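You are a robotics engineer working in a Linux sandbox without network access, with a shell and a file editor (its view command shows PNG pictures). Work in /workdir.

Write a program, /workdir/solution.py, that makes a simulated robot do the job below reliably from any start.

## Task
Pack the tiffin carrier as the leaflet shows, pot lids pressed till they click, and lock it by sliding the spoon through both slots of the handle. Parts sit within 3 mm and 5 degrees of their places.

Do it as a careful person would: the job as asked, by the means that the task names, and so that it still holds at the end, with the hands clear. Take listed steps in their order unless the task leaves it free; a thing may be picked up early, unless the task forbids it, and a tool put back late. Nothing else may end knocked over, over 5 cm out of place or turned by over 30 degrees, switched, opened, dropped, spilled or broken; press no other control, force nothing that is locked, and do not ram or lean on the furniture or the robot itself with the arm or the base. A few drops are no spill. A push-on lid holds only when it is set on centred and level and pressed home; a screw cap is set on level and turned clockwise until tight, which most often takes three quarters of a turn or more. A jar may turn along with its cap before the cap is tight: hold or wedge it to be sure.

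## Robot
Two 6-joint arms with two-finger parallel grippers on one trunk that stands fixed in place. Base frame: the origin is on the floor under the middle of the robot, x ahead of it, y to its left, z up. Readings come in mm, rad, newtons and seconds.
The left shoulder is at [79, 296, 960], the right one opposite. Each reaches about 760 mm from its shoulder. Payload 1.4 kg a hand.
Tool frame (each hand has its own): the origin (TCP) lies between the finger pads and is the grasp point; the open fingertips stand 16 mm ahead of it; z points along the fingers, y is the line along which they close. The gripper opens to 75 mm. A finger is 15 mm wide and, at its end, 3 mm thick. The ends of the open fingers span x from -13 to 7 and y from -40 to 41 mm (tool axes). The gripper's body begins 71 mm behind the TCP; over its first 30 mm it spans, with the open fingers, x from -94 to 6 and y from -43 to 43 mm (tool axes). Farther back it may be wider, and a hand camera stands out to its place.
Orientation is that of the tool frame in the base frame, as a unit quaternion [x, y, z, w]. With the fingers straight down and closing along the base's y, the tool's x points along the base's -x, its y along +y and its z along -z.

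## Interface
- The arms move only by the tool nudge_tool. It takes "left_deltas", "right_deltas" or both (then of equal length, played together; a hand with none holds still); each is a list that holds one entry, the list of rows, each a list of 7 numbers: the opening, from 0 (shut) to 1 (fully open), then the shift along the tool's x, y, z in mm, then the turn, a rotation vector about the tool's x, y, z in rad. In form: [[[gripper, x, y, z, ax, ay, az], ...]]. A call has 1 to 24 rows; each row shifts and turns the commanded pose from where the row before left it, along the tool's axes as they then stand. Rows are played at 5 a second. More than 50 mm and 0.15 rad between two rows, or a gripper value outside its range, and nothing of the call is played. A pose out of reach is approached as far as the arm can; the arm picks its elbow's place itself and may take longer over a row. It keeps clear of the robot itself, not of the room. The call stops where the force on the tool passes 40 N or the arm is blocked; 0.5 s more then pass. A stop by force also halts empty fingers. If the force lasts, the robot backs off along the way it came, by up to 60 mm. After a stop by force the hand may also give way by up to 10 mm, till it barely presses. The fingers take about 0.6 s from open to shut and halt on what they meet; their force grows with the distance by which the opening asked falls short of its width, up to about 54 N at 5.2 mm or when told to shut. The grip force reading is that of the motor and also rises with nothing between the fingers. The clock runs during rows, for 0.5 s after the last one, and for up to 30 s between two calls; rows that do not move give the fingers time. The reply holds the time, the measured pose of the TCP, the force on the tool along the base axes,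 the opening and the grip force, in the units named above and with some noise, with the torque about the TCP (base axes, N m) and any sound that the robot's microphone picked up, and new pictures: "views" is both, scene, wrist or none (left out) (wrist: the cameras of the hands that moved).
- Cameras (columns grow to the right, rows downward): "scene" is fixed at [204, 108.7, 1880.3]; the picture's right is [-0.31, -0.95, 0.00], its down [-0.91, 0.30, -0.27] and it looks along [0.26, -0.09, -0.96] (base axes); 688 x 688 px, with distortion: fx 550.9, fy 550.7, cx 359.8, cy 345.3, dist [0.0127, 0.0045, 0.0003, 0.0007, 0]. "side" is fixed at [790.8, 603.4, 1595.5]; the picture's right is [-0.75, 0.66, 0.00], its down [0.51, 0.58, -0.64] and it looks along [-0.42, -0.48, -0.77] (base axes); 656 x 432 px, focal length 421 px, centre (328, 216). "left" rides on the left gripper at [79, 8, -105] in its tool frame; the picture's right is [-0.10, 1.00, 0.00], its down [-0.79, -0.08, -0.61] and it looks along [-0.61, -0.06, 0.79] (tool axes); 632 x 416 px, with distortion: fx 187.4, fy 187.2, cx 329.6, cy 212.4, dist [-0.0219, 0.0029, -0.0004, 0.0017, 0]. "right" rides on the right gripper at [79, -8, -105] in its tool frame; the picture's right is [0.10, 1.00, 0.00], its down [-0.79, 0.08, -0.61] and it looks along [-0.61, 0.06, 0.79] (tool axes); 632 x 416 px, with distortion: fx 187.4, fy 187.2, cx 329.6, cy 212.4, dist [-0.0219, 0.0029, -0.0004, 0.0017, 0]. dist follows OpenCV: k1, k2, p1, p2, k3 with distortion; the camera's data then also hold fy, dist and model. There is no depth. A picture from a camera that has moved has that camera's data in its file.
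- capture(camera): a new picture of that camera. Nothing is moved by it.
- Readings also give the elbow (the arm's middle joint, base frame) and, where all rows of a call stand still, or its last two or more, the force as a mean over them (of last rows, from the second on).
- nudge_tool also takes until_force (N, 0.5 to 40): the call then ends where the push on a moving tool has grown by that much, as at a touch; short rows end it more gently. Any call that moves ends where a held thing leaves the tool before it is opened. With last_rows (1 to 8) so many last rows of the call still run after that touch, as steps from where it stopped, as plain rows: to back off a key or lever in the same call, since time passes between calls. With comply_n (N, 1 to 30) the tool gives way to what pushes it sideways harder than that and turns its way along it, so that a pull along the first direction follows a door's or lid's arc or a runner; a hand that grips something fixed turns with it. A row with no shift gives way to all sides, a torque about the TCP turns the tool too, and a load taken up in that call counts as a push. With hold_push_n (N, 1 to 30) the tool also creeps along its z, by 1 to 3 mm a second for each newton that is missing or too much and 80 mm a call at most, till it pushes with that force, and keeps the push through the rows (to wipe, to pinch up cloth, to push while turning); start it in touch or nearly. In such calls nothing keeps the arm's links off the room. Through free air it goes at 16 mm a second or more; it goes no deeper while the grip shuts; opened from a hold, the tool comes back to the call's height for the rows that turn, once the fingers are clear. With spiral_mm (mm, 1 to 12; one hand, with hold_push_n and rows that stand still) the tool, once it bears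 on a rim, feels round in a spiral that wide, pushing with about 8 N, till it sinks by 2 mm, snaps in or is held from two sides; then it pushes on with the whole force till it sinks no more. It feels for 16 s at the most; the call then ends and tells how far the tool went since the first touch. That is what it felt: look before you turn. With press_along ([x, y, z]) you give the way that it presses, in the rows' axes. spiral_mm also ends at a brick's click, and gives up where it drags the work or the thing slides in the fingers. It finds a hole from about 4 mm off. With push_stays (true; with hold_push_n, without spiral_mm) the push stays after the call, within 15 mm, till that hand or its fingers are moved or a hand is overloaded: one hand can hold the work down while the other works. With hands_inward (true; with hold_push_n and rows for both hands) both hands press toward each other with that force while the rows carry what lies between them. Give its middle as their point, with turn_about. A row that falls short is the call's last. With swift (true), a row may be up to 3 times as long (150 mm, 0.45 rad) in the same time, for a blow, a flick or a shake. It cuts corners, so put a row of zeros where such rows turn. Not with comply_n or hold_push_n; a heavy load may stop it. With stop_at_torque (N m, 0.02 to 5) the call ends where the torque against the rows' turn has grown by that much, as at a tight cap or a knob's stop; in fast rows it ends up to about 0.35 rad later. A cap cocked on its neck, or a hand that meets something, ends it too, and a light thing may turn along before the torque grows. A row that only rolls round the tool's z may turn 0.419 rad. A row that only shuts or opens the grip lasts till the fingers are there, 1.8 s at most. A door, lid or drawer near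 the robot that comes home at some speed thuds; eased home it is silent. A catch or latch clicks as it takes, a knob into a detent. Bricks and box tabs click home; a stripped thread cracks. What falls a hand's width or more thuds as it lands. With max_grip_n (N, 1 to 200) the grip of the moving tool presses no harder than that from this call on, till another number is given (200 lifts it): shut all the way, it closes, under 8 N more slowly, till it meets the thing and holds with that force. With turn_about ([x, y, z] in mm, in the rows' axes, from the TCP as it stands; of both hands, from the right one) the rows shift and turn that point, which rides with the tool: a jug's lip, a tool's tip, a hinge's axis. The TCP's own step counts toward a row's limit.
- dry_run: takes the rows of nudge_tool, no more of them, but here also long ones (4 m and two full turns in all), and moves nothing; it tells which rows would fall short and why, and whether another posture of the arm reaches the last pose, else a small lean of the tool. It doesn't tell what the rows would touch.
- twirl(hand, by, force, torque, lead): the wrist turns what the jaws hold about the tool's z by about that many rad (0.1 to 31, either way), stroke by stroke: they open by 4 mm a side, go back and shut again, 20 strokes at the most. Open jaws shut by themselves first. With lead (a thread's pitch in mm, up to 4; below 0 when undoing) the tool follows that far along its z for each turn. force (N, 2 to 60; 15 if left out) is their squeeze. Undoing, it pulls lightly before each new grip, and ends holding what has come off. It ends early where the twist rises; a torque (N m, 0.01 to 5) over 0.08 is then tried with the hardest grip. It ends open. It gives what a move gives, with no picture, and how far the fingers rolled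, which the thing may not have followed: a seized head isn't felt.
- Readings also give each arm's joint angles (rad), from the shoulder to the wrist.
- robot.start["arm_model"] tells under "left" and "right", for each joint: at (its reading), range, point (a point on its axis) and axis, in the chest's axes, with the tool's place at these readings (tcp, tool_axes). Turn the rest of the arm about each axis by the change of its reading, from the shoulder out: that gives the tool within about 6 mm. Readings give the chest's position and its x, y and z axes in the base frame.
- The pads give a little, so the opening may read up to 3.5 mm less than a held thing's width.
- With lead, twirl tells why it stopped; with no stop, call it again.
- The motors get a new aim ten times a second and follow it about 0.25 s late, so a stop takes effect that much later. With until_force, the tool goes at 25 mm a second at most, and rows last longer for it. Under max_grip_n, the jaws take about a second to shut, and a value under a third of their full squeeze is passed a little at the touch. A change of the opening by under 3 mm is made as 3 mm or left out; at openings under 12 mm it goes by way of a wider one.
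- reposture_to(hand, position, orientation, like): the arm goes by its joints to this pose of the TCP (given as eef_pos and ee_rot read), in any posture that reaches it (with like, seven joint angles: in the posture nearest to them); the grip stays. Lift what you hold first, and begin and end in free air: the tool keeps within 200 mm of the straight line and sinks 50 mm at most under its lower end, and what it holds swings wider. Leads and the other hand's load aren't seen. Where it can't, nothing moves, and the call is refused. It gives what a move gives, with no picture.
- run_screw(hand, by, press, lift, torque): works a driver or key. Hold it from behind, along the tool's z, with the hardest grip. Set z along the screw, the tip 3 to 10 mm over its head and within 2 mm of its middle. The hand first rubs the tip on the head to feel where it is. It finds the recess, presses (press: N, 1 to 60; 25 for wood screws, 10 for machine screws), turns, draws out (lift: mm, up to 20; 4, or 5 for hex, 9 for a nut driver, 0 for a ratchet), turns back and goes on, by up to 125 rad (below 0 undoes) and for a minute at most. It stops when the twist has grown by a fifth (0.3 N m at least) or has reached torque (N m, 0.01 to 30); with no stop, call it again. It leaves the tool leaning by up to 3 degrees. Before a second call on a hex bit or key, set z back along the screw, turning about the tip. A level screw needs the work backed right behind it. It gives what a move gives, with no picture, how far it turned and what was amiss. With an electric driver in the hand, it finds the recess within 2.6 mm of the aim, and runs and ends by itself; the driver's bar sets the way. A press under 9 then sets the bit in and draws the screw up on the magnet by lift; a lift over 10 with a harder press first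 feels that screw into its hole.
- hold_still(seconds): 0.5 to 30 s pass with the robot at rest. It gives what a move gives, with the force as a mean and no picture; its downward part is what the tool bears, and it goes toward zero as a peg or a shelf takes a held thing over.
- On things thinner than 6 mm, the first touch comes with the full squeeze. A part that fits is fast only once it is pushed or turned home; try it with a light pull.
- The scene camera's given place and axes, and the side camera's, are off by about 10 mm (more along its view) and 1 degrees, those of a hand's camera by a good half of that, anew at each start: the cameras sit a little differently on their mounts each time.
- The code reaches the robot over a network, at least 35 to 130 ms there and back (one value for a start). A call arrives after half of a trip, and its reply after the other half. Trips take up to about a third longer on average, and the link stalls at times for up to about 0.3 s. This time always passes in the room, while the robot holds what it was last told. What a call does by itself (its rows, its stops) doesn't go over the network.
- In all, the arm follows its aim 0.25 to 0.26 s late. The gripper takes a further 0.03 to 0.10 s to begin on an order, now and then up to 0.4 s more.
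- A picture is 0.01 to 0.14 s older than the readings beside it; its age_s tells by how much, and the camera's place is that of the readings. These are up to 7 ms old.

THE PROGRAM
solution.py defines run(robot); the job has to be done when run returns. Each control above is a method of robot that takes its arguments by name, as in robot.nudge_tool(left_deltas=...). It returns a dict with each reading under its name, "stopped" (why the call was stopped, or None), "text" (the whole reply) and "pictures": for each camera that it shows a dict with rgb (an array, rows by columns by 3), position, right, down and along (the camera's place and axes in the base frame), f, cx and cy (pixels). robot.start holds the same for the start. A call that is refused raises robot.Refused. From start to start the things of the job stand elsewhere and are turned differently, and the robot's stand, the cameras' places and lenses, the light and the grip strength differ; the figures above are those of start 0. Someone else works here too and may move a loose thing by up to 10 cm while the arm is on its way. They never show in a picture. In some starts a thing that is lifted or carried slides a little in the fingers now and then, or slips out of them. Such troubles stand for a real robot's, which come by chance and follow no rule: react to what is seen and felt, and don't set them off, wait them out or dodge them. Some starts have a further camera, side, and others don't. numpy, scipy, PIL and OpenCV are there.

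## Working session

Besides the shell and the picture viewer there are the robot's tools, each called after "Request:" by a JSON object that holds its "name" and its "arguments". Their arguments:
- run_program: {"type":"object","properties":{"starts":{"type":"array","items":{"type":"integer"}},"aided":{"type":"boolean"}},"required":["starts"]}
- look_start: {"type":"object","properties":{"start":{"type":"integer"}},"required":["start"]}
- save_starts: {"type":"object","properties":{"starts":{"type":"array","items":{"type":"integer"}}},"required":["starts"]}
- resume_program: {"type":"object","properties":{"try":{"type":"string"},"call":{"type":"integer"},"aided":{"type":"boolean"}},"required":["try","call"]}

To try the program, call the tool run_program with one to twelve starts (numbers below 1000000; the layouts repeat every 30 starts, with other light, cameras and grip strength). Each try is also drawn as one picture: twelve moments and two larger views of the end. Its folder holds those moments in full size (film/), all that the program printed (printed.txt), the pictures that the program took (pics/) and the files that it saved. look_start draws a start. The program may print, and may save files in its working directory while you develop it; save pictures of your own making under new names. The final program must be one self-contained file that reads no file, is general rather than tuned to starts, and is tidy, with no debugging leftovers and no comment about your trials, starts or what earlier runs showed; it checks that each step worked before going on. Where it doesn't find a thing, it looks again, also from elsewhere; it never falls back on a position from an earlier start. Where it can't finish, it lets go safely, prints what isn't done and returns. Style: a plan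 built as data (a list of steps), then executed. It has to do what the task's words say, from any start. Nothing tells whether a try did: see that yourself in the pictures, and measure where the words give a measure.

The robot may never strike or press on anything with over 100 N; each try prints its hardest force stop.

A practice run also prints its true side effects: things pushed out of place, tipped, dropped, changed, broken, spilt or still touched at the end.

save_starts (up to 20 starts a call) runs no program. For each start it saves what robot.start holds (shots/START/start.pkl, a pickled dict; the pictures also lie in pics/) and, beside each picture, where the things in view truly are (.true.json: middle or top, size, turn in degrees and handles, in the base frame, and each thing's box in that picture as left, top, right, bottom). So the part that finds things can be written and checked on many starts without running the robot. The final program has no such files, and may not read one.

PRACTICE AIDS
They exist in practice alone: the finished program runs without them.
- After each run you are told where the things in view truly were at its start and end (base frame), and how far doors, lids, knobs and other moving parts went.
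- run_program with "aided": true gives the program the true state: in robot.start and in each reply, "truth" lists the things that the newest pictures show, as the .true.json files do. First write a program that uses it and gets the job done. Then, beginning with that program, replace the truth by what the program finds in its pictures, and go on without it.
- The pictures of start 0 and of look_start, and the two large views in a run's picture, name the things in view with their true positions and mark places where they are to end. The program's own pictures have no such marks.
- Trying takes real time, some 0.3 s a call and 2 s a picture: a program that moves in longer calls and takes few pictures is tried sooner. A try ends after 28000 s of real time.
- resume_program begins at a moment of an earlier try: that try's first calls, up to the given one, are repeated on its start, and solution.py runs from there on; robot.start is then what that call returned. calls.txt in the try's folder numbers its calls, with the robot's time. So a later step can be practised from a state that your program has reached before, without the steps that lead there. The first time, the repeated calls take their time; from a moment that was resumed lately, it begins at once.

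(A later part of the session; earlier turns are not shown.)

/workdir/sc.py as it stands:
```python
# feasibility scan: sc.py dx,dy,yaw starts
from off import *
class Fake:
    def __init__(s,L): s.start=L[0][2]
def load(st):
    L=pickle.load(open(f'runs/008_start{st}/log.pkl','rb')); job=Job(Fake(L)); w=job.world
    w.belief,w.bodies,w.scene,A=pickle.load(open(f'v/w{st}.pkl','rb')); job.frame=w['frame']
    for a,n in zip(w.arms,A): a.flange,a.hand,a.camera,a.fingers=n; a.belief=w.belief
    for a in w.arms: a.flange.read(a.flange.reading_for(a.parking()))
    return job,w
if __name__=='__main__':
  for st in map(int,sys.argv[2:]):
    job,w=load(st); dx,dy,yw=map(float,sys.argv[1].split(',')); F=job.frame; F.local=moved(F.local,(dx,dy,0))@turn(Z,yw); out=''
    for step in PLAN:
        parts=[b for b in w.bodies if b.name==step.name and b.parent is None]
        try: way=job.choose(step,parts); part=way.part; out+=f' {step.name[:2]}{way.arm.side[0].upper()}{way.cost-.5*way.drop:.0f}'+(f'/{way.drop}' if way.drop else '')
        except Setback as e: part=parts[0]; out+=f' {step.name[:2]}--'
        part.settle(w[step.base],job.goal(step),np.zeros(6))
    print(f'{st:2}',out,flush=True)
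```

```bash
cd /workdir && cat src/s9*.py; echo ------; cat hooks.py; echo ------; cat mk.py build.sh ed.py; echo ------; cat extra.py
```

```text
# ---------------------------------------------------------------- how each part is handled

@dataclass
class Handling:
    """The tool's poses on a part to choose from, the part's width between the pads, and the gaps and force to use."""
    grips: np.ndarray
    width: float
    force: float
    spare: float = 12.0
    release: float = 4.0
    drops: tuple = (0,)


def pinches(edges, depths, pitches, rolls=(0,)):
    return np.array([edge @ turn(X, roll) @ pinch(depth, pitch)
                     for edge, depth, pitch, roll in product(edges, depths, pitches, rolls)])


def both_ways(edges):
    return [edge @ way for edge in edges for way in HALF_TURNS]


TIN_RIMS = both_ways([way @ shift(0, 64, TIN_HEIGHT) for way in headings(10) if abs(way[1, 1]) < 0.9])
TIN = Handling(pinches(TIN_RIMS, [20], range(10, 61, 10)), 3, 200, spare=20, release=12)
HANDLING = {
    "red tin": TIN, "green tin": TIN, "yellow tin": TIN,
    "pot": Handling(pinches([shift(z=35)], [10], range(0, 56, 5)), 40, 15, release=3, drops=(0, 4)),
    "pot lid": Handling(pinches([shift(z=11)], [7], range(0, 56, 5)), 45.5, 200, release=3),
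    "divider": Handling(pinches(both_ways([turn(Z, 45) @ shift(x, 0, 36) for x in (25, 35)]), [16], range(10, 51, 10)),
                        2.6, 200, spare=20, release=10),
    "orange laddoo": Handling(pinches([shift(z=17.7)], [2], range(0, 51, 10), (-10, 0, 10)), 37, 3, drops=(8, 12, 16, 20, 24)),
    "roll": Handling(pinches([shift(0, y, 10.3) @ turn(Z, 90) for y in (-12, 0, 12)], [3], range(0, 51, 10), range(-30, 31, 10)),
                     21, 3, drops=(0, 4, 8, 12, 16)),
    "carrier lid": Handling(pinches([shift(z=24)], [13], range(10, 51, 5)), 28.4, 40, spare=16, release=10),
    "handle": Handling(pinches([shift(z=70.3) @ turn(Z, 90)], [8], range(0, 51, 10), range(-75, 76, 15)), 17, 200,
                       spare=12, release=10),
    "spoon": Handling(pinches([shift(0, -50, 2.5) @ turn(Z, 90)], [9], range(20, 46, 5)), 10.2, 200, spare=16, release=10),
}
HANDLING["white laddoo"] = HANDLING["orange laddoo"]


@dataclass
class Step:
    """A part goes to a pose in the frame of its base, coming by way of offsets from there."""
    name: str
    base: str
    place: np.ndarray
    entry: tuple
    finish: object = lambda *a: None


@dataclass
class Way:
    """Which arm takes which part with what grip. The turns are those that leave the part as it is."""
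    cost: float
    arm: Arm
    part: Body
    grip: np.ndarray
    pick_turn: np.ndarray
    put_turn: np.ndarray
    drop: float


def from_above(height):
    return (0, 0, height), (0, 0, 12), (0, 0, 0)


def between_the_straps(level, height):
    return (-80, 0, height - level), (0, 0, height - level), (0, 0, 10), (0, 0, 0)


PLAN = [
    Step("red tin", "frame", shift(z=FRAME_FLOOR), between_the_straps(FRAME_FLOOR, 175)),
    *[Step("pot", "red tin", pose(seat[:3, 3]), from_above(65)) for seat in SEATS[::-1]],
    *[Step("pot lid", "red tin", pose(seat[:3, 3] + 28 * Z), from_above(38), lambda j, a, p: j.press(a, p)) for seat in SEATS[::-1]],
    Step("green tin", "red tin", shift(z=TIN_PITCH), between_the_straps(53, 175)),
    Step("divider", "green tin", shift(z=TIN_FLOOR), from_above(65)),
    *[Step("orange laddoo", "green tin", shift(0, y, TIN_FLOOR), from_above(65)) for y in (35, -35)],
    *[Step("white laddoo", "green tin", shift(x, 0, TIN_FLOOR), from_above(65)) for x in (35, -35)],
    Step("yellow tin", "green tin", shift(z=TIN_PITCH), between_the_straps(103, 175)),
    *[Step("roll", "yellow tin", shift(x, 0, TIN_FLOOR), from_above(65)) for x in (-34, 0, 34)],
    Step("carrier lid", "yellow tin", shift(z=TIN_PITCH), between_the_straps(153, 167)),
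    Step("handle", "frame", shift(z=170), from_above(48)),
    Step("spoon", "frame", shift(0, -45, 181), ((0, -160, 0), (0, 0, 0))),
]


# ---------------------------------------------------------------- the job

class Job:
    """Carries out the steps of the plan."""

    HOVER = 55.0

    def __init__(self, robot):
        self.world = World(robot)
        self.frame = self.world["frame"]

    def goal(self, step):
        """Where a step's part belongs. A base that is alike from both sides is taken as it faces the robot."""
        base = self.world[step.base]
        return min(base.pose @ base.shape.turns, key=lambda frame: abs(yaw_of(frame))) @ step.place

    def choose(self, step, parts):
        """The easiest way to do a step with one of the parts."""
        world, handling, ways = self.world, HANDLING[step.name], []
        turns, goal = parts[0].shape.turns, self.goal(step)
        offsets = np.array(step.entry, float) @ goal[:3, :3].T
        offsets = np.concatenate([between(pose(b), pose(a), 35, 1)[:, :3, 3] for a, b in zip(offsets, offsets[1:])])
        for arm in world.arms:
            picks = []
            for part in parts:
                tools = part.pose @ turns[:, None] @ handling.grips
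                paths = np.stack([tools, drawn_back(tools, 25), drawn_back(tools, self.HOVER), moved(tools, self.HOVER * Z)], 2)
                picks.append(strain(arm, paths, handling.width + handling.spare, world.solids(), 4))
            if not np.isfinite(picks).any():
                continue
            for drop in handling.drops:
                tools = moved(goal @ turns[:, None] @ handling.grips, drop * Z)
                paths = np.stack([tools, drawn_back(tools, 30)] + [moved(tools, offset - drop * Z * (offset[2] > 50)) for offset in offsets], 2)
                puts = strain(arm, paths, handling.width + handling.release, world.solids(parts[0]), 2) + 0.5 * drop
                for part, pick in zip(parts, picks):
                    k = np.argmin(pick.min(0) + puts.min(0))
                    ways.append(Way(pick[:, k].min() + puts[:, k].min(), arm, part, handling.grips[k],
                                    turns[pick[:, k].argmin()], turns[puts[:, k].argmin()], drop))
        way = min(ways, key=lambda way: way.cost, default=None)
        if way is None or not np.isfinite(way.cost):
            raise Setback(f"the {step.name} is out of reach")
        return way

    def travel(self, arm, goal):
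        """Moves by a clear way: briskly where there is room, else in corrected steps."""
        corners = []
        for corner, clear in route(arm, goal, self.world.solids(arm.load)) + [(None, 0)]:
            if clear > 12:
                corners.append(corner)
                continue
            if corners:
                arm.go(corners, 25 if arm.load else 40)
                corners = []
            if corner is not None and arm.creep(corner, 3, leg=40 + 8 * clear):
                raise Setback(f"something is in the way of the {arm.side} hand")

    def park(self, arm):
        if apart(arm.pose, arm.parking())[0] > 60:
            self.travel(arm, arm.parking())

    def watch(self, arm, *bodies):
        """Looks closely at things, any of which may have been moved a little."""
        for body in self.world.bodies:
            if body is arm.load:
                body.loosen(doubt(1.5, 1.5, 2, 2))
            elif body in bodies and body.parent is None:
                body.loosen(doubt(1.5, 0.1, 0.1, 1.5))
            elif any(map(body.rides_on, bodies)):
                body.loosen(doubt(0.3, 0.1, 0.1, 0.5))
        picture = self.world.look(arm)
        for body in bodies:
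            if not self.world.fits(body):
                raise Setback(f"the {body.name} is not where it was", [body])
        return picture

    def take(self, way):
        arm, part, handling = way.arm, way.part, HANDLING[way.part.name]
        part.settle(part.parent, part.pose @ way.pick_turn, doubt(2, 0.3, 0.3, 2) if tilt_of(part.pose) < 3 else doubt(2, 2, 2, 2))
        arm.opening = handling.width + handling.spare
        self.travel(arm, drawn_back(part.pose @ way.grip, self.HOVER))
        self.watch(arm, part)
        if arm.creep(part.pose @ way.grip, 1.5, leg=35):
            raise Setback(f"the fingers came down on the {part.name}", [part])
        arm.set_gap(0, handling.force)
        if abs(arm.gap - handling.width + 1) > 4:
            raise Setback(f"the fingers missed the {part.name}", [part])
        off_centre = (inverse(arm.pose) @ part.pose @ way.grip)[1, 3]
        part.settle(arm.hand, moved(part.pose, -off_centre * arm.pose[:3, 1]), doubt(0.5, 0.5, 1, 1))
        arm.load = part
        arm.go([moved(arm.pose, self.HOVER * Z)], 15)

    def put(self, way, step):
        arm, part, handling, base = way.arm, way.part, HANDLING[step.name], self.world[step.base]

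        def tool_at(offset):
            goal = self.goal(step)
            return goal @ pose(offset) @ way.put_turn @ inverse(part.local)

        self.travel(arm, tool_at(step.entry[0]))
        for offset in step.entry[1:]:
            self.watch(arm, part, self.frame)
            short = arm.creep(tool_at(np.maximum(offset, (-np.inf, -np.inf, way.drop))), 1.0)
            if short:
                raise Setback(f"the {part.name} is stuck {short:.0f} mm short")
        step.finish(self, arm, part)
        part.settle(base, moved(part.pose, -way.drop * Z), doubt(2, 1, 2, 2))
        arm.load = None
        arm.set_gap(handling.width + handling.release)
        arm.creep(drawn_back(arm.pose, 30), 4)
        self.watch(arm, part, self.frame)

    def do(self, step):
        parts = [body for body in self.world.bodies if body.name == step.name and body.parent is None]
        way = self.choose(step, parts)
        for arm in self.world.arms:
            if arm is not way.arm:
                self.park(arm)
        self.take(way)
        self.put(way, step)

    def begin(self):
        for arm in self.world.arms:
            arm.go([arm.parking()])
        self.world.survey(self.world.bodies)


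def run(robot):
    job = Job(robot)
    job.begin()
    for step in PLAN:
        job.do(step)
------


# ================= DEV HOOKS =================
import pickle, time, base64, zlib, traceback, os
np.set_printoptions(precision=1, suppress=True, linewidth=200)
class G: T = {}; robot = None; calls = 0; looks = 0; f = None; t0 = time.time(); last = None
def log(*a, loud=False):
    print(*a, file=G.f, flush=True)
    if loud: print(*a)
class Proxy:
    start = property(lambda s: G.robot.start)
    def __getattr__(s, name):
        if name.startswith('__'): raise AttributeError(name)
        def call(**k):
            t = time.time(); r = getattr(G.robot, name)(**k); u = G.T.setdefault(name[:3], [0, 0]); G.dt = time.time() - t; u[0] += 1; u[1] += round(time.time() - t, 1); G.calls += 1; G.last = r
            if name == 'capture': G.data = r['pictures'][k['camera']]
            return r
        return call
import sys, types
_m = sys.modules.get('core') if __name__ == 'core' else types.ModuleType('core')
for _k, _v in list(globals().items()):
    if isinstance(_v, type) and _v.__module__ == __name__: _v.__module__ = 'core'; setattr(_m, _k, _v)
sys.modules['core'] = _m
Body.__getstate__ = lambda b: {**b.__dict__, 'shape': b.shape if b.name == 'fingers' else None}
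def _set(b, d):
    b.__dict__.update(d); b.shape = {n: s for n, s, _ in THINGS}.get(b.name, b.shape)
Body.__setstate__ = _set
def six(T): v = to_vector(T); return np.r_[v[:3], np.degrees(v[3:])]
def wrap(cls, name, after=None, before=None):
    f = getattr(cls, name)
    def g(*a, **k):
        if before: before(*a, **k)
        try: r = f(*a, **k)
        except Setback as e:
            if after and name in ('play',): after('STOP ' + str(e), *a, **k)
            raise
        if after: after(r, *a, **k)
        return r
    setattr(cls, name, g)
BASEKEYS = ('stopped', 'text', 'time_s', 'pictures', 'chest')
TN = {'pot': 'chutney pot', 'roll': 'pitha roll', 'divider': 'cross divider', 'white laddoo': 'white coconut laddoo', 'handle': 'carrier handle', 'spoon': 'locking spoon'}
def true_of(b, truth=None):
    c = [t for t in truth or G.last.get('truth', ()) if t['name'] == TN.get(b.name, b.name)]
    if not c: return ''
    t = min(c, key=lambda t: np.linalg.norm(t['centre'] - b.pose[:3, 3])); return 'T[%d %d %d y%d t%d]' % (*t['centre'], t['yaw'], t['tilt'])
def v(a, n=1): return '[' + ' '.join(f'{x:.{n}f}' for x in a) + ']'
def a_play(r, arm, commands, **k):
    c = commands[-1]; rd = arm.flange.reading; L = G.last
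    extra = {a: b for a, b in L.items() if not a.startswith(BASEKEYS + ('left_', 'right_', 'truth')) and 'allow' not in a}
    log(f'   c{G.calls} {arm.side[0]}{len(commands)} t{L["time_s"]:.1f} r{G.dt:.1f}', v(arm.pose[:3, 3]), 'lag', v(c[:3, 3] - rd[:3, 3]), 'F', v(arm.force, 0), f'g{arm.gap}/{L[arm.side + "_finger_force"]:.0f}', true_of(arm.load) if arm.load else '', r or '', extra or '', k or '')
wrap(Arm, 'play', a_play)
def a_creep(r, arm, target, *a, **k): m = arm.miss(target); log('   creep ->', v(m[:3]), v(np.degrees(m[3:])), 'short %.1f' % r if r else '')
wrap(Arm, 'creep', a_creep)
def b_sight(w, picture, arm=None):
    G.before = {b: b.local.copy() for b in w.bodies}; G.hb = arm.pose if arm else None; G.looks += 1
    if DUMP:
        rob = w.robot; pickle.dump((zlib.compress(pickle.dumps((w, arm))), G.data, G.last.get('truth')), open(f'L{G.looks:03d}.pkl', 'wb'))
def a_sight(r, w, picture, arm=None):
    txt = ''
    for b in w.bodies:
        d = six(inverse(G.before[b]) @ b.local)
        if b in G.focus or (b.seen > 150 and b.support < .25): txt += f' | {b.name} {b.seen:.0f} s{b.support:.2f} c{-1 if b.colour is None else b.colour:.1f} d{v(d)}'
    log(f'  LOOK {G.looks} c{G.calls}', arm.side[0] + ' hand%s fg%.2f' % (v(six(inverse(G.hb) @ arm.pose)), arm.fingers.support) if arm else 'scene', txt); G.focus = ()
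    if DUMP: pickle.dump((picture.pose, [(b.name, b.pose, b.seen, b.support) for b in w.bodies], arm and (arm.pose, arm.gap, arm.sign)), open(f'P{G.looks:03d}.pkl', 'wb'))
G.focus = ()
wrap(World, 'sight', a_sight, b_sight)
wrap(Job, 'watch', None, lambda job, arm, *b, **k: setattr(G, 'focus', b))
wrap(World, 'locate', None, lambda w, s, p: log(' locate', [b.name for b in s] if len(s) < 9 else 'all', len(p)))
def describe(T):
    z = T[:3, 2]; y = T[:3, 1]; h = np.degrees(np.arctan2(-y[0], y[1])); zz = inverse(turn(Z, h))[:3, :3] @ z
    return 'h%.0f p%.0f r%.0f' % (h, np.degrees(np.arcsin(zz[0])), np.degrees(np.arcsin(y[2])))
def a_choose(way, job, step, *a, **k):
    log(f' WAY {step.name} {way.arm.side} cost {way.cost:.1f} drop {way.drop} from', way.part.pose[:3, 3], 'pick', describe(way.part.pose @ way.pick_turn @ way.grip), 'put', describe(job.goal(step) @ way.put_turn @ way.grip), 'grip', way.grip[:3, 3])
wrap(Job, 'choose', a_choose)
def report(job):
    F = job.frame.pose
    log('  FRAME', v(six(F)), *[f'| {b.name} {v(six(inverse(F) @ b.pose))} {true_of(b)}' for b in job.world.bodies if b.parent is not None][-99:])
def run(robot):
    G.robot = robot; G.f = open('log.txt', 'w'); first = 0
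    try:
        if STATE:
            job, first, G.calls, G.looks = pickle.loads(zlib.decompress(base64.b64decode(STATE)))
        else:
            job = Job(Proxy()); job.begin()
        for k in range(first, min(LAST + 1, len(PLAN))):
            open(f'S{k:02d}.bin', 'wb').write(zlib.compress(pickle.dumps((job, k, G.calls, G.looks))))
            log(f'STEP {k} {PLAN[k].name} call {G.calls} real {time.time() - G.t0:.0f} cpu {time.process_time():.0f}', {a: (b[0], round(b[1])) for a, b in G.T.items()})
            job.do(PLAN[k]); report(job)
        k = LAST + 1; open(f'S{k:02d}.bin', 'wb').write(zlib.compress(pickle.dumps((job, k, G.calls, G.looks))))
        log('DONE call', G.calls, loud=True)
    except Exception:
        log(traceback.format_exc()[-900:]); print(traceback.format_exc().splitlines()[-1])
    log('END', G.calls, round(time.time() - G.t0), round(time.process_time()), G.T, G.last.get('time_s'))
------
# mk.py LAST [run step]: builds the dev solution.py; with run and step it holds the state saved before that step
import sys,base64,subprocess,re,os
subprocess.run(['./build.sh']); state=''
if len(sys.argv)>3:
    import glob; d=glob.glob(f'runs/{sys.argv[2]}*')[0]; k=int(sys.argv[3]); state=base64.b64encode(open(f'{d}/S{k:02d}.bin','rb').read()).decode()
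    print(d,[l for l in open(d+'/log.txt') if l.startswith((f'STEP {k} ','DONE'))])
extra=open('extra.py').read() if os.environ.get('X') else ''
open('solution.py','w').write(open('core.py').read()+open('hooks.py').read()+extra+f'\nLAST={sys.argv[1]}\nDUMP={os.environ.get("DUMP",1)}\nSTATE="{state}"\n')
#!/bin/bash
# core.py = the final program; with an argument, solution.py = core + dev hooks
cd /workdir
cat src/s[0-9]*.py | python3 -c "import sys; print(sys.stdin.read().rstrip())" > core.py
if [ "$1" = final ]; then cp core.py solution.py; elif [ -n "$1" ]; then cat core.py "$@" > solution.py; fi
def sub(p,a,b,n=1):
    p=p if '.' in p else __import__('glob').glob(f'/workdir/src/s{p}_*.py')[0]
    s=open(p).read(); assert a in s,(p,a); assert n!=1 or s.count(a)==1,('many',p,a); open(p,'w').write(s.replace(a,b))
def cut(p,a,b,new):
    p=p if '.' in p else __import__('glob').glob(f'/workdir/src/s{p}_*.py')[0]
    s=open(p).read(); i=s.index(a); j=s.index(b,i) if b else len(s); open(p,'w').write(s[:i]+new+s[j:])
------
def push(job, arm):
    for k in range(12):
        arm.play([moved(arm.command, -2.5*Z)])
        if 'click' in G.last['text']: log(G.last['text'], [k for k in G.last]); break
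        if abs(arm.force[2])>31: break
    arm.play([moved(arm.command, (2.5*k-3)*Z)])
def press(job, arm, part):
    n=sum(b.name=='pot lid' and b.parent is not None for b in job.world.bodies)
    if n!=2:
        arm.set_gap(0,200); push(job,arm); job.world.look(arm)
    else:
        arm.creep(moved(arm.pose,-3*Z)); T=arm.pose; P=part.pose; part.settle(job.world['red tin'],P,doubt(1,1,1,1)); arm.load=None
        arm.set_gap(50); arm.creep(moved(T,25*Z),3); job.world.look(arm); arm.set_gap(0,200)
        tip=carry(arm.pose,(2,0,16)); arm.creep(moved(arm.pose,part.pose[:3,3]+13*Z-tip)); push(job,arm); arm.creep(moved(arm.pose,25*Z),3); arm.set_gap(50); job.world.look(arm)
        raise Skip
class Skip(Exception): pass
Job.press=press
_do=Job.do
def do(job,step):
    try: _do(job,step)
    except Skip: pass
Job.do=do
_watch=Job.watch
def watch(job,arm,*b):
    try: return _watch(job,arm,*b)
    except Setback as e: log('IGNORED',e)
Job.watch=watch
```

```bash
cd /workdir && ls runs | tail -30; ls v | head -80; cat off.py sc2.py tp.py; ls start0/pics
```

```text
003_start3
004_start0
005_start2
006_start2
007_start2
008_start0
008_start1
008_start13
008_start16
008_start18
008_start22
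008_start25
008_start29
008_start3
008_start4
008_start5
008_start8
009_start2
010_start2
011_start5
012_start5
013_start2
013_start5
014_start2
015_start2
016_start2
017_start2
a.png
b.png
c.png
f1.txt
f2.txt
leaflet.png
m0.png
m1.png
m2.png
w0.pkl
w1.pkl
w13.pkl
w16.pkl
w18.pkl
w22.pkl
w25.pkl
w29.pkl
w3.pkl
w4.pkl
w5.pkl
w8.pkl
# offline access to the dumps: from off import *
import sys,types,glob,io
core=types.ModuleType('core'); sys.modules['core']=core
exec(open('/workdir/core.py').read()+open('/workdir/hooks.py').read().replace("\nwrap(","\n0 and wrap("),core.__dict__)
from core import *
def grid(ims,cols):
    h=max(i.shape[0] for i in ims);w=max(i.shape[1] for i in ims); M=np.zeros((h*-(-len(ims)//cols),w*cols,3),np.uint8)
    for k,i in enumerate(ims): M[k//cols*h:k//cols*h+i.shape[0],k%cols*w:k%cols*w+i.shape[1]]=i
    return M
def save(im,n='v/m0.png'): cv2.imwrite(n,im[...,::-1])
def rdir(run): return sorted(glob.glob(f'/workdir/runs/{run}*'))[0]
def look(run,n,after=True):
    "world, arm, picture (with rgb), truth of look n"
    d=rdir(run); z,data,truth=pickle.load(open(f'{d}/L{n:03d}.pkl','rb')); w,arm=pickle.loads(zlib.decompress(z))
    p=Picture(data); p.rgb=np.asarray(data['rgb'])[...,:3]; p.pose=(arm.camera if arm else w.scene).pose; p.block_out(arm.hulls() if arm else [])
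    if after:
        C,B,A=pickle.load(open(f'{d}/P{n:03d}.pkl','rb'))
        if arm: arm.hand.local=inverse(arm.flange.pose)@A[0]; arm.camera.local=inverse(A[0])@C; arm.fingers.shape=gripper_shape(arm.gap,arm.sign)
        p.pose=C
        for b,(_,T,b.seen,b.support) in zip(w.bodies,B): b.parent=None; b.local=T
    return w,arm,p,truth
def overlay(w,arm,p,s=2,box=None,dots=True,label=''):
    x0,y0,x1,y1=box or (0,0,p.width,p.height)
    im=cv2.resize(np.ascontiguousarray(p.rgb[y0:y1,x0:x1]),None,fx=s,fy=s,interpolation=cv2.INTER_CUBIC)
    if dots:
        class C: pose=p.pose
        S=Sighting(w.belief,p,C,w.bodies,arm and arm.fingers); S.pick_edges()
        for b,(P,_) in S.edges.items():
            for u in (p.project(carry(b.pose,P))-[x0,y0]+.5)*s-.5: cv2.circle(im,(int(u[0]*16),int(u[1]*16)),10 if s<3 else 14,(0,255,0),-1,cv2.LINE_AA,4)
    if arm: im=np.ascontiguousarray(im[::-1,::-1])
    cv2.putText(im,str(label),(3,14),0,.5,(255,255,0)); return im
def state(run,k): return pickle.loads(zlib.decompress(open(f'{rdir(run)}/S{k:02d}.bin','rb').read()))[0]
def ortho(p,T,O,U,V,ru,rv,s=4,label=''):
    u,vv=np.meshgrid(np.arange(ru[0],ru[1],1/s),np.arange(rv[1],rv[0],-1/s))
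    P=carry(T,(np.array(O,float)+u[...,None]*U+vv[...,None]*V).reshape(-1,3)).reshape(u.shape+(3,))
    im=cv2.remap(p.rgb,p.project(P).astype(np.float32),None,cv2.INTER_CUBIC); st=10
    for a in range(-(-ru[0]//st)*st,ru[1],st):
        x=int(round((a-ru[0])*s))
        if a%20==0 or s>4: cv2.putText(im,str(a),(x+2,10),0,.33,(0,255,255))
        for b in range(-(-rv[0]//st)*st,rv[1],st):
            y=int(round((rv[1]-b)*s)); im[max(y-1,0):y+1,max(x-1,0):x+1]=(0,255,0)
    for b in range(-(-rv[0]//st)*st,rv[1],st): cv2.putText(im,str(b),(0,int((rv[1]-b)*s)-2),0,.33,(0,255,255))
    cv2.putText(im,str(label),(25,25),0,.4,(255,255,0)); return im
def square(b): return min(b.pose@HALF_TURNS,key=lambda f:abs(yaw_of(f)))
from sc import *
def detail(job,step,way):
    H=HANDLING[step.name]; a=way.arm; T=way.part.pose@way.pick_turn@way.grip; P=moved(job.goal(step)@way.put_turn@way.grip,way.drop*Z); w=job.world
    c=lambda T,g,wo:clearance(a,T[None],g,w.solids(wo))[0]
    return f'{step.name[:7]} {a.side[0]} c{way.cost:.0f} d{way.drop} {describe(T)} r{a.room(T[None])[0]:.0f} c{c(T,H.width+H.spare,None):.0f} > {describe(P)} r{a.room(P[None])[0]:.0f} c{c(P,H.width+H.release,way.part):.1f}'
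for st in map(int,sys.argv[2:]):
    job,w=load(st); dx,dy,yw=map(float,sys.argv[1].split(',')); F=job.frame; F.local=moved(F.local,(dx,dy,0))@turn(Z,yw); print(st,v(F.pose[:2,3],0),[v(a.flange.pose[:3,3]-a.flange.reading[:3,3],0) for a in w.arms])
    for step in PLAN:
        parts=[b for b in w.bodies if b.name==step.name and b.parent is None]; part=parts[0]
        if 'laddoo' not in step.name:
          try:
            way=job.choose(step,parts); part=way.part
            if way.cost-.5*way.drop>11: print('   ',detail(job,step,way))
          except Setback as e: print('   ',e)
        part.settle(w[step.base],job.goal(step),np.zeros(6))
# offline: plan the whole job from a surveyed world, with routes
from core import *
import pickle,sys,time
np.set_printoptions(precision=0,suppress=True,linewidth=170)
exec(open('hooks.py').read()[open('hooks.py').read().index('def describe'):open('hooks.py').read().index('def a_choose')])
class Fake:
    def __init__(s,L): s.start=L[0][2]
for st in map(int,sys.argv[1:]):
    L=pickle.load(open(f'runs/008_start{st}/log.pkl','rb')); job=Job(Fake(L)); w=job.world
    w.belief,w.bodies,w.scene,A=pickle.load(open(f'v/w{st}.pkl','rb')); job.frame=w['frame']
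    for a,n in zip(w.arms,A): a.flange,a.hand,a.camera,a.fingers=n; a.belief=w.belief
    def jump(arm,T): arm.flange.read(arm.flange.reading_for(T))
    def trav(arm,T):
        try: r=route(arm,T,w.solids(arm.load)); s=str([round(float(c)) for _,c in r])
        except Setback as e: s='NOWAY'
        jump(arm,T); return s
    for a in w.arms: jump(a,a.parking())
    for step in PLAN:
        t=time.time(); parts=[b for b in w.bodies if b.name==step.name and b.parent is None]
        try: way=job.choose(step,parts)
        except Setback as e: print(e); parts[0].settle(w[step.base],job.goal(step),np.zeros(6)); continue
        t1=time.time(); arm,part=way.arm,way.part; H=HANDLING[step.name]; part.local=part.local@way.pick_turn; T=part.pose@way.grip; arm.gap=arm.opening=H.width+H.spare
        r1=trav(arm,drawn_back(T,55)); jump(arm,T); part.settle(arm.hand,part.pose,np.zeros(6)); arm.load=part; arm.gap=H.width; jump(arm,moved(T,55*Z))
        P=job.goal(step)@way.put_turn@way.grip; r2=trav(arm,job.goal(step)@pose(step.entry[0])@way.put_turn@way.grip)
        part.settle(w[step.base],job.goal(step)@way.put_turn,np.zeros(6)); arm.load=None; jump(arm,drawn_back(moved(P,way.drop*Z),30))
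        print(f'{step.name[:8]:8} {arm.side[0]} c{way.cost:.0f} d{way.drop}',describe(T),'>',describe(P),r1,r2,'t%.1f %.1f'%(t1-t,time.time()-t1))
000_left.json
000_left.png
000_right.json
000_right.png
000_scene.json
000_scene.png
000_side.json
000_side.png
```

View /workdir/start0/pics/000_scene.png

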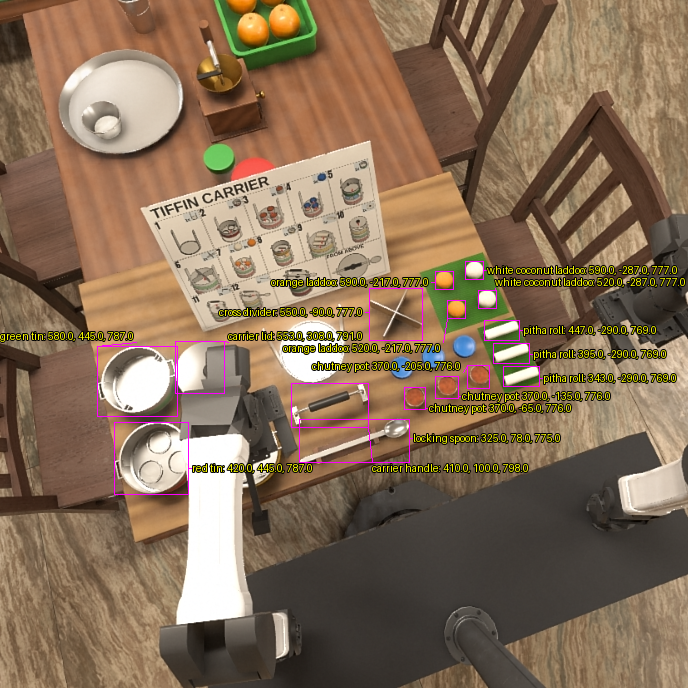

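View /workdir/v/leaflet.png

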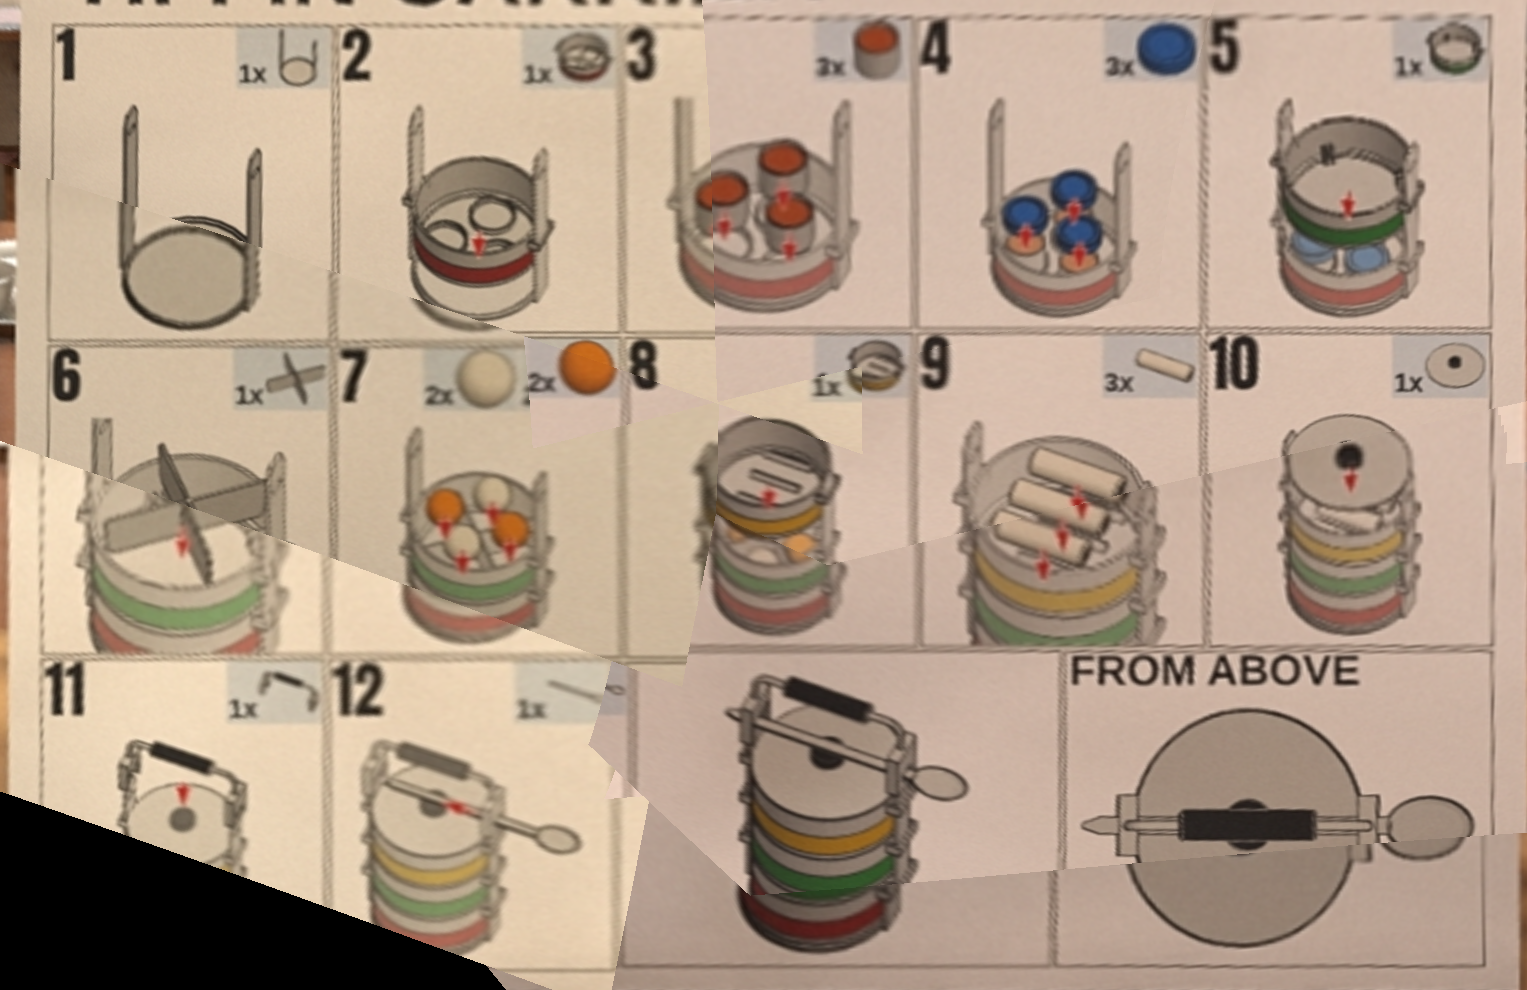

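```bash
cd /workdir && cat sc.py; cut -c1-230 runs/017_start2/log.txt | tail -62
```

```text
# feasibility scan: sc.py dx,dy,yaw starts
from off import *
class Fake:
    def __init__(s,L): s.start=L[0][2]
def load(st):
    L=pickle.load(open(f'runs/008_start{st}/log.pkl','rb')); job=Job(Fake(L)); w=job.world
    w.belief,w.bodies,w.scene,A=pickle.load(open(f'v/w{st}.pkl','rb')); job.frame=w['frame']
    for a,n in zip(w.arms,A): a.flange,a.hand,a.camera,a.fingers=n; a.belief=w.belief
    for a in w.arms: a.flange.read(a.flange.reading_for(a.parking()))
    return job,w
if __name__=='__main__':
  for st in map(int,sys.argv[2:]):
    job,w=load(st); dx,dy,yw=map(float,sys.argv[1].split(',')); F=job.frame; F.local=moved(F.local,(dx,dy,0))@turn(Z,yw); out=''
    for step in PLAN:
        parts=[b for b in w.bodies if b.name==step.name and b.parent is None]
        try: way=job.choose(step,parts); part=way.part; out+=f' {step.name[:2]}{way.arm.side[0].upper()}{way.cost-.5*way.drop:.0f}'+(f'/{way.drop}' if way.drop else '')
        except Setback as e: part=parts[0]; out+=f' {step.name[:2]}--'
        part.settle(w[step.base],job.goal(step),np.zeros(6))
    print(f'{st:2}',out,flush=True)
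   c266 r1 t387.7 r2.1 [512.9 -192.8 792.7] lag [0.4 -0.5 1.9] F [2 0 -0] g22.9/0    
   c267 r1 t388.5 r1.9 [513.2 -193.0 794.6] lag [0.2 -0.1 1.1] F [0 0 -0] g22.9/0    
   creep -> [-0.3 0.6 -0.2] [-0.0 0.2 0.1] 
   c268 r3 t390.0 r4.0 [512.9 -192.7 795.5] lag [0.4 -0.4 0.2] F [1 0 1] g1.5/52    {'max_grip_n': 200}
   c269 r5 t391.7 r5.3 [513.3 -192.8 849.2] lag [0.1 -0.4 2.7] F [0 -0 -1] g1.5/52 T[500 -241 831 y1 t0]   
   c270 r4 t394.3 r6.8 [457.9 -196.3 894.3] lag [-1.6 0.3 1.5] F [1 0 -1] g1.5/52 T[443 -245 876 y0 t0]   
   c271 r8 t396.6 r6.2 [421.0 -100.2 925.1] lag [1.4 0.2 3.1] F [-1 0 -2] g1.5/52 T[406 -149 907 y0 t0]   
   c272 r8 t398.8 r8.2 [391.3 -4.9 961.6] lag [-1.0 0.9 -0.2] F [-2 -1 -1] g1.5/52 T[376 -53 944 y0 t1]   
   c273 r1 t399.7 r2.2 [389.8 -4.5 959.8] lag [-0.5 0.9 -0.2] F [2 0 -0] g1.5/52 T[375 -54 942 y0 t1]   
   creep -> [0.0 0.3 -0.9] [-0.1 -0.0 0.0] 
   c274 r9 t402.1 r5.5 [499.2 -3.9 918.6] lag [-0.0 0.3 1.0] F [-0 -0 0] g1.5/52 T[485 -51 901 y0 t1]   
   creep -> [0.6 -0.3 0.2] [0.1 -0.1 0.0] 
  LOOK 42 c275 r hand[-0.5 0.2 -0.6 -0.0 -0.0 -0.1] fg0.50  | frame 582 s0.38 c-1.0 d[0.2 0.4 -0.0 0.0 0.0 0.0] | divider 379 s0.42 c-1.0 d[0.1 0.0 0.4 0.6 0.1 0.1]
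   c276 r2 t403.7 r2.5 [497.4 -4.1 891.5] lag [1.8 1.4 1.5] F [0 1 0] g1.5/52 T[484 -53 874 y0 t1]   
   c277 r2 t404.8 r2.4 [499.7 -2.5 865.3] lag [2.0 1.2 1.1] F [-0 -1 0] g1.5/52 T[486 -51 847 y0 t1]   
   creep -> [0.8 0.0 -0.1] [0.2 0.2 -0.2] 
  LOOK 43 c278 r hand[-0.5 -0.3 -0.2 0.1 -0.1 -0.1] fg0.45  | frame 381 s0.39 c-1.0 d[-0.4 0.9 -0.1 -0.1 0.1 -0.1] | divider 326 s0.49 c-1.0 d[-0.3 0.3 0.4 -1.3 0.5 -0.3]
   c279 r1 t406.1 r3.2 [500.5 -3.2 854.5] lag [0.9 2.0 -0.1] F [-1 -1 3] g1.5/52 T[486 -50 836 y0 t1]   
   c280 r1 t407.0 r3.6 [499.7 -2.4 854.4] lag [1.6 1.7 -0.8] F [0 -0 3] g1.5/52 T[486 -50 836 y0 t1]   
   c281 r1 t407.9 r2.9 [500.3 -2.2 853.4] lag [1.4 1.5 -0.6] F [-1 -1 4] g1.5/52 T[487 -50 836 y0 t1]   
   creep -> [0.0 -0.2 -0.2] [-0.0 -0.1 -0.0] 
   c282 r3 t409.3 r3.4 [500.1 -1.2 853.4] lag [1.6 0.5 -0.7] F [-0 -0 1] g12.5/0    
   c283 r3 t410.6 r2.3 [501.0 -0.3 879.3] lag [0.4 0.8 3.6] F [0 -0 -1] g12.5/0    
   c284 r1 t411.4 r1.6 [501.3 -0.4 883.5] lag [-0.4 0.3 2.3] F [1 0 -2] g12.5/0    
   creep -> [-1.2 -0.8 -0.1] [-0.1 0.3 0.1] 
  LOOK 44 c285 r hand[0.4 -0.0 0.1 0.0 -0.0 -0.1] fg0.55  | frame 441 s0.42 c-1.0 d[0.2 0.4 -0.0 -0.1 0.1 0.6] | divider 465 s0.57 c-1.0 d[0.6 0.2 0.1 0.1 -0.1 0.5]
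  FRAME [474.4 -24.9 759.2 -0.1 0.3 -0.5] | pot lid [-14.9 29.7 33.9 0.1 0.0 -70.2]  | pot lid [-14.7 -29.9 33.8 0.3 -0.2 69.8]  | pot lid [37.0 0.4 33.5 -0.1 -1.1 9.8]  | red tin [1.8 -0.0 3.6 -0.2 -0.0 0.2] T[487 -50 791 y-91 t0
STEP 9 orange laddoo call 285 real 1179 cpu 22 {'nud': (150, 655), 'cap': (24, 47)}
 WAY orange laddoo right cost 15.1 drop 25 from [ 529.4 -342.9  758.9] pick h-20 p50 r-10 put h70 p50 r-10 grip [-9.6  2.  29.2]
   c286 r4 t414.8 r5.3 [465.2 -8.1 899.3] lag [0.1 1.3 3.1] F [0 1 0] g49.5/0    
   c287 r4 t416.2 r3.1 [428.7 -15.5 915.9] lag [-0.6 1.4 4.3] F [-2 -1 -1] g49.5/0    
   c288 r4 t417.7 r2.6 [390.0 -22.2 937.6] lag [1.0 0.9 0.7] F [1 -1 -1] g49.5/0    
   c289 r5 t419.3 r5.4 [354.0 -29.8 953.0] lag [1.2 0.9 0.2] F [1 2 -0] g49.5/0    
   creep -> [0.6 -0.1 -1.6] [-0.3 0.1 -0.1] 
   c290 r11 t422.2 r6.8 [524.3 -328.1 844.7] lag [0.6 0.4 -0.7] F [-1 -0 -0] g49.5/0    
  LOOK 45 c291 r hand[0.2 0.1 0.3 -0.0 -0.0 0.1] fg0.55  | orange laddoo 144 s0.36 c0.8 d[-0.9 -0.0 -0.0 -0.0 0.0 0.0]
   c292 r3 t423.8 r3.1 [522.6 -332.9 816.6] lag [0.2 0.7 -1.1] F [0 1 2] g49.5/0    
   c293 r3 t425.0 r2.9 [519.9 -338.5 787.4] lag [0.7 1.7 -0.3] F [0 0 2] g49.5/0    
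   creep -> [0.3 1.1 0.7] [0.1 0.1 -0.2] 
   c294 r3 t427.6 r6.9 [519.9 -338.4 787.2] lag [0.6 1.6 -0.2] F [0 0 0] g36.1/7    {'max_grip_n': 4}
   c295 r5 t429.3 r5.8 [517.5 -336.6 839.2] lag [2.8 -1.2 2.2] F [-1 0 -1] g36.1/6 T[537 -366 829 y-1 t0]   
   c296 r16 t433.7 r15.4 [397.3 -72.1 966.4] lag [-0.7 -0.1 3.1] F [1 0 -1] g36.1/6 T[415 -90 957 y62 t0]   
   c297 r5 t435.4 r5.6 [431.2 -38.0 939.9] lag [2.9 2.7 1.1] F [-2 -1 -1] g36.1/7 T[447 -54 931 y75 t0]   
   creep -> [40.7 39.9 -30.4] [-10.5 -2.5 -9.1] short 64.6
Traceback (most recent call last):
  File "solution.py", line 1626, in run
    job.do(PLAN[k]); report(job)
    ~~~~~~^^^^^^^^^
  File "solution.py", line 1651, in do
    try: _do(job,step)
         ~~~^^^^^^^^^^
  File "solution.py", line 1526, in do
    self.put(way, step)
    ~~~~~~~~^^^^^^^^^^^
  File "solution.py", line 1506, in put
    self.travel(arm, tool_at(step.entry[0]))
    ~~~~~~~~~~~^^^^^^^^^^^^^^^^^^^^^^^^^^^^^
  File "solution.py", line 1462, in travel
    raise Setback(f"something is in the way of the {arm.side} hand")
core.Setback: something is in the way of the right hand

END 297 1246 24 {'nud': [161, 718.0999999999999], 'cap': [25, 48.9]} 435.4
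```

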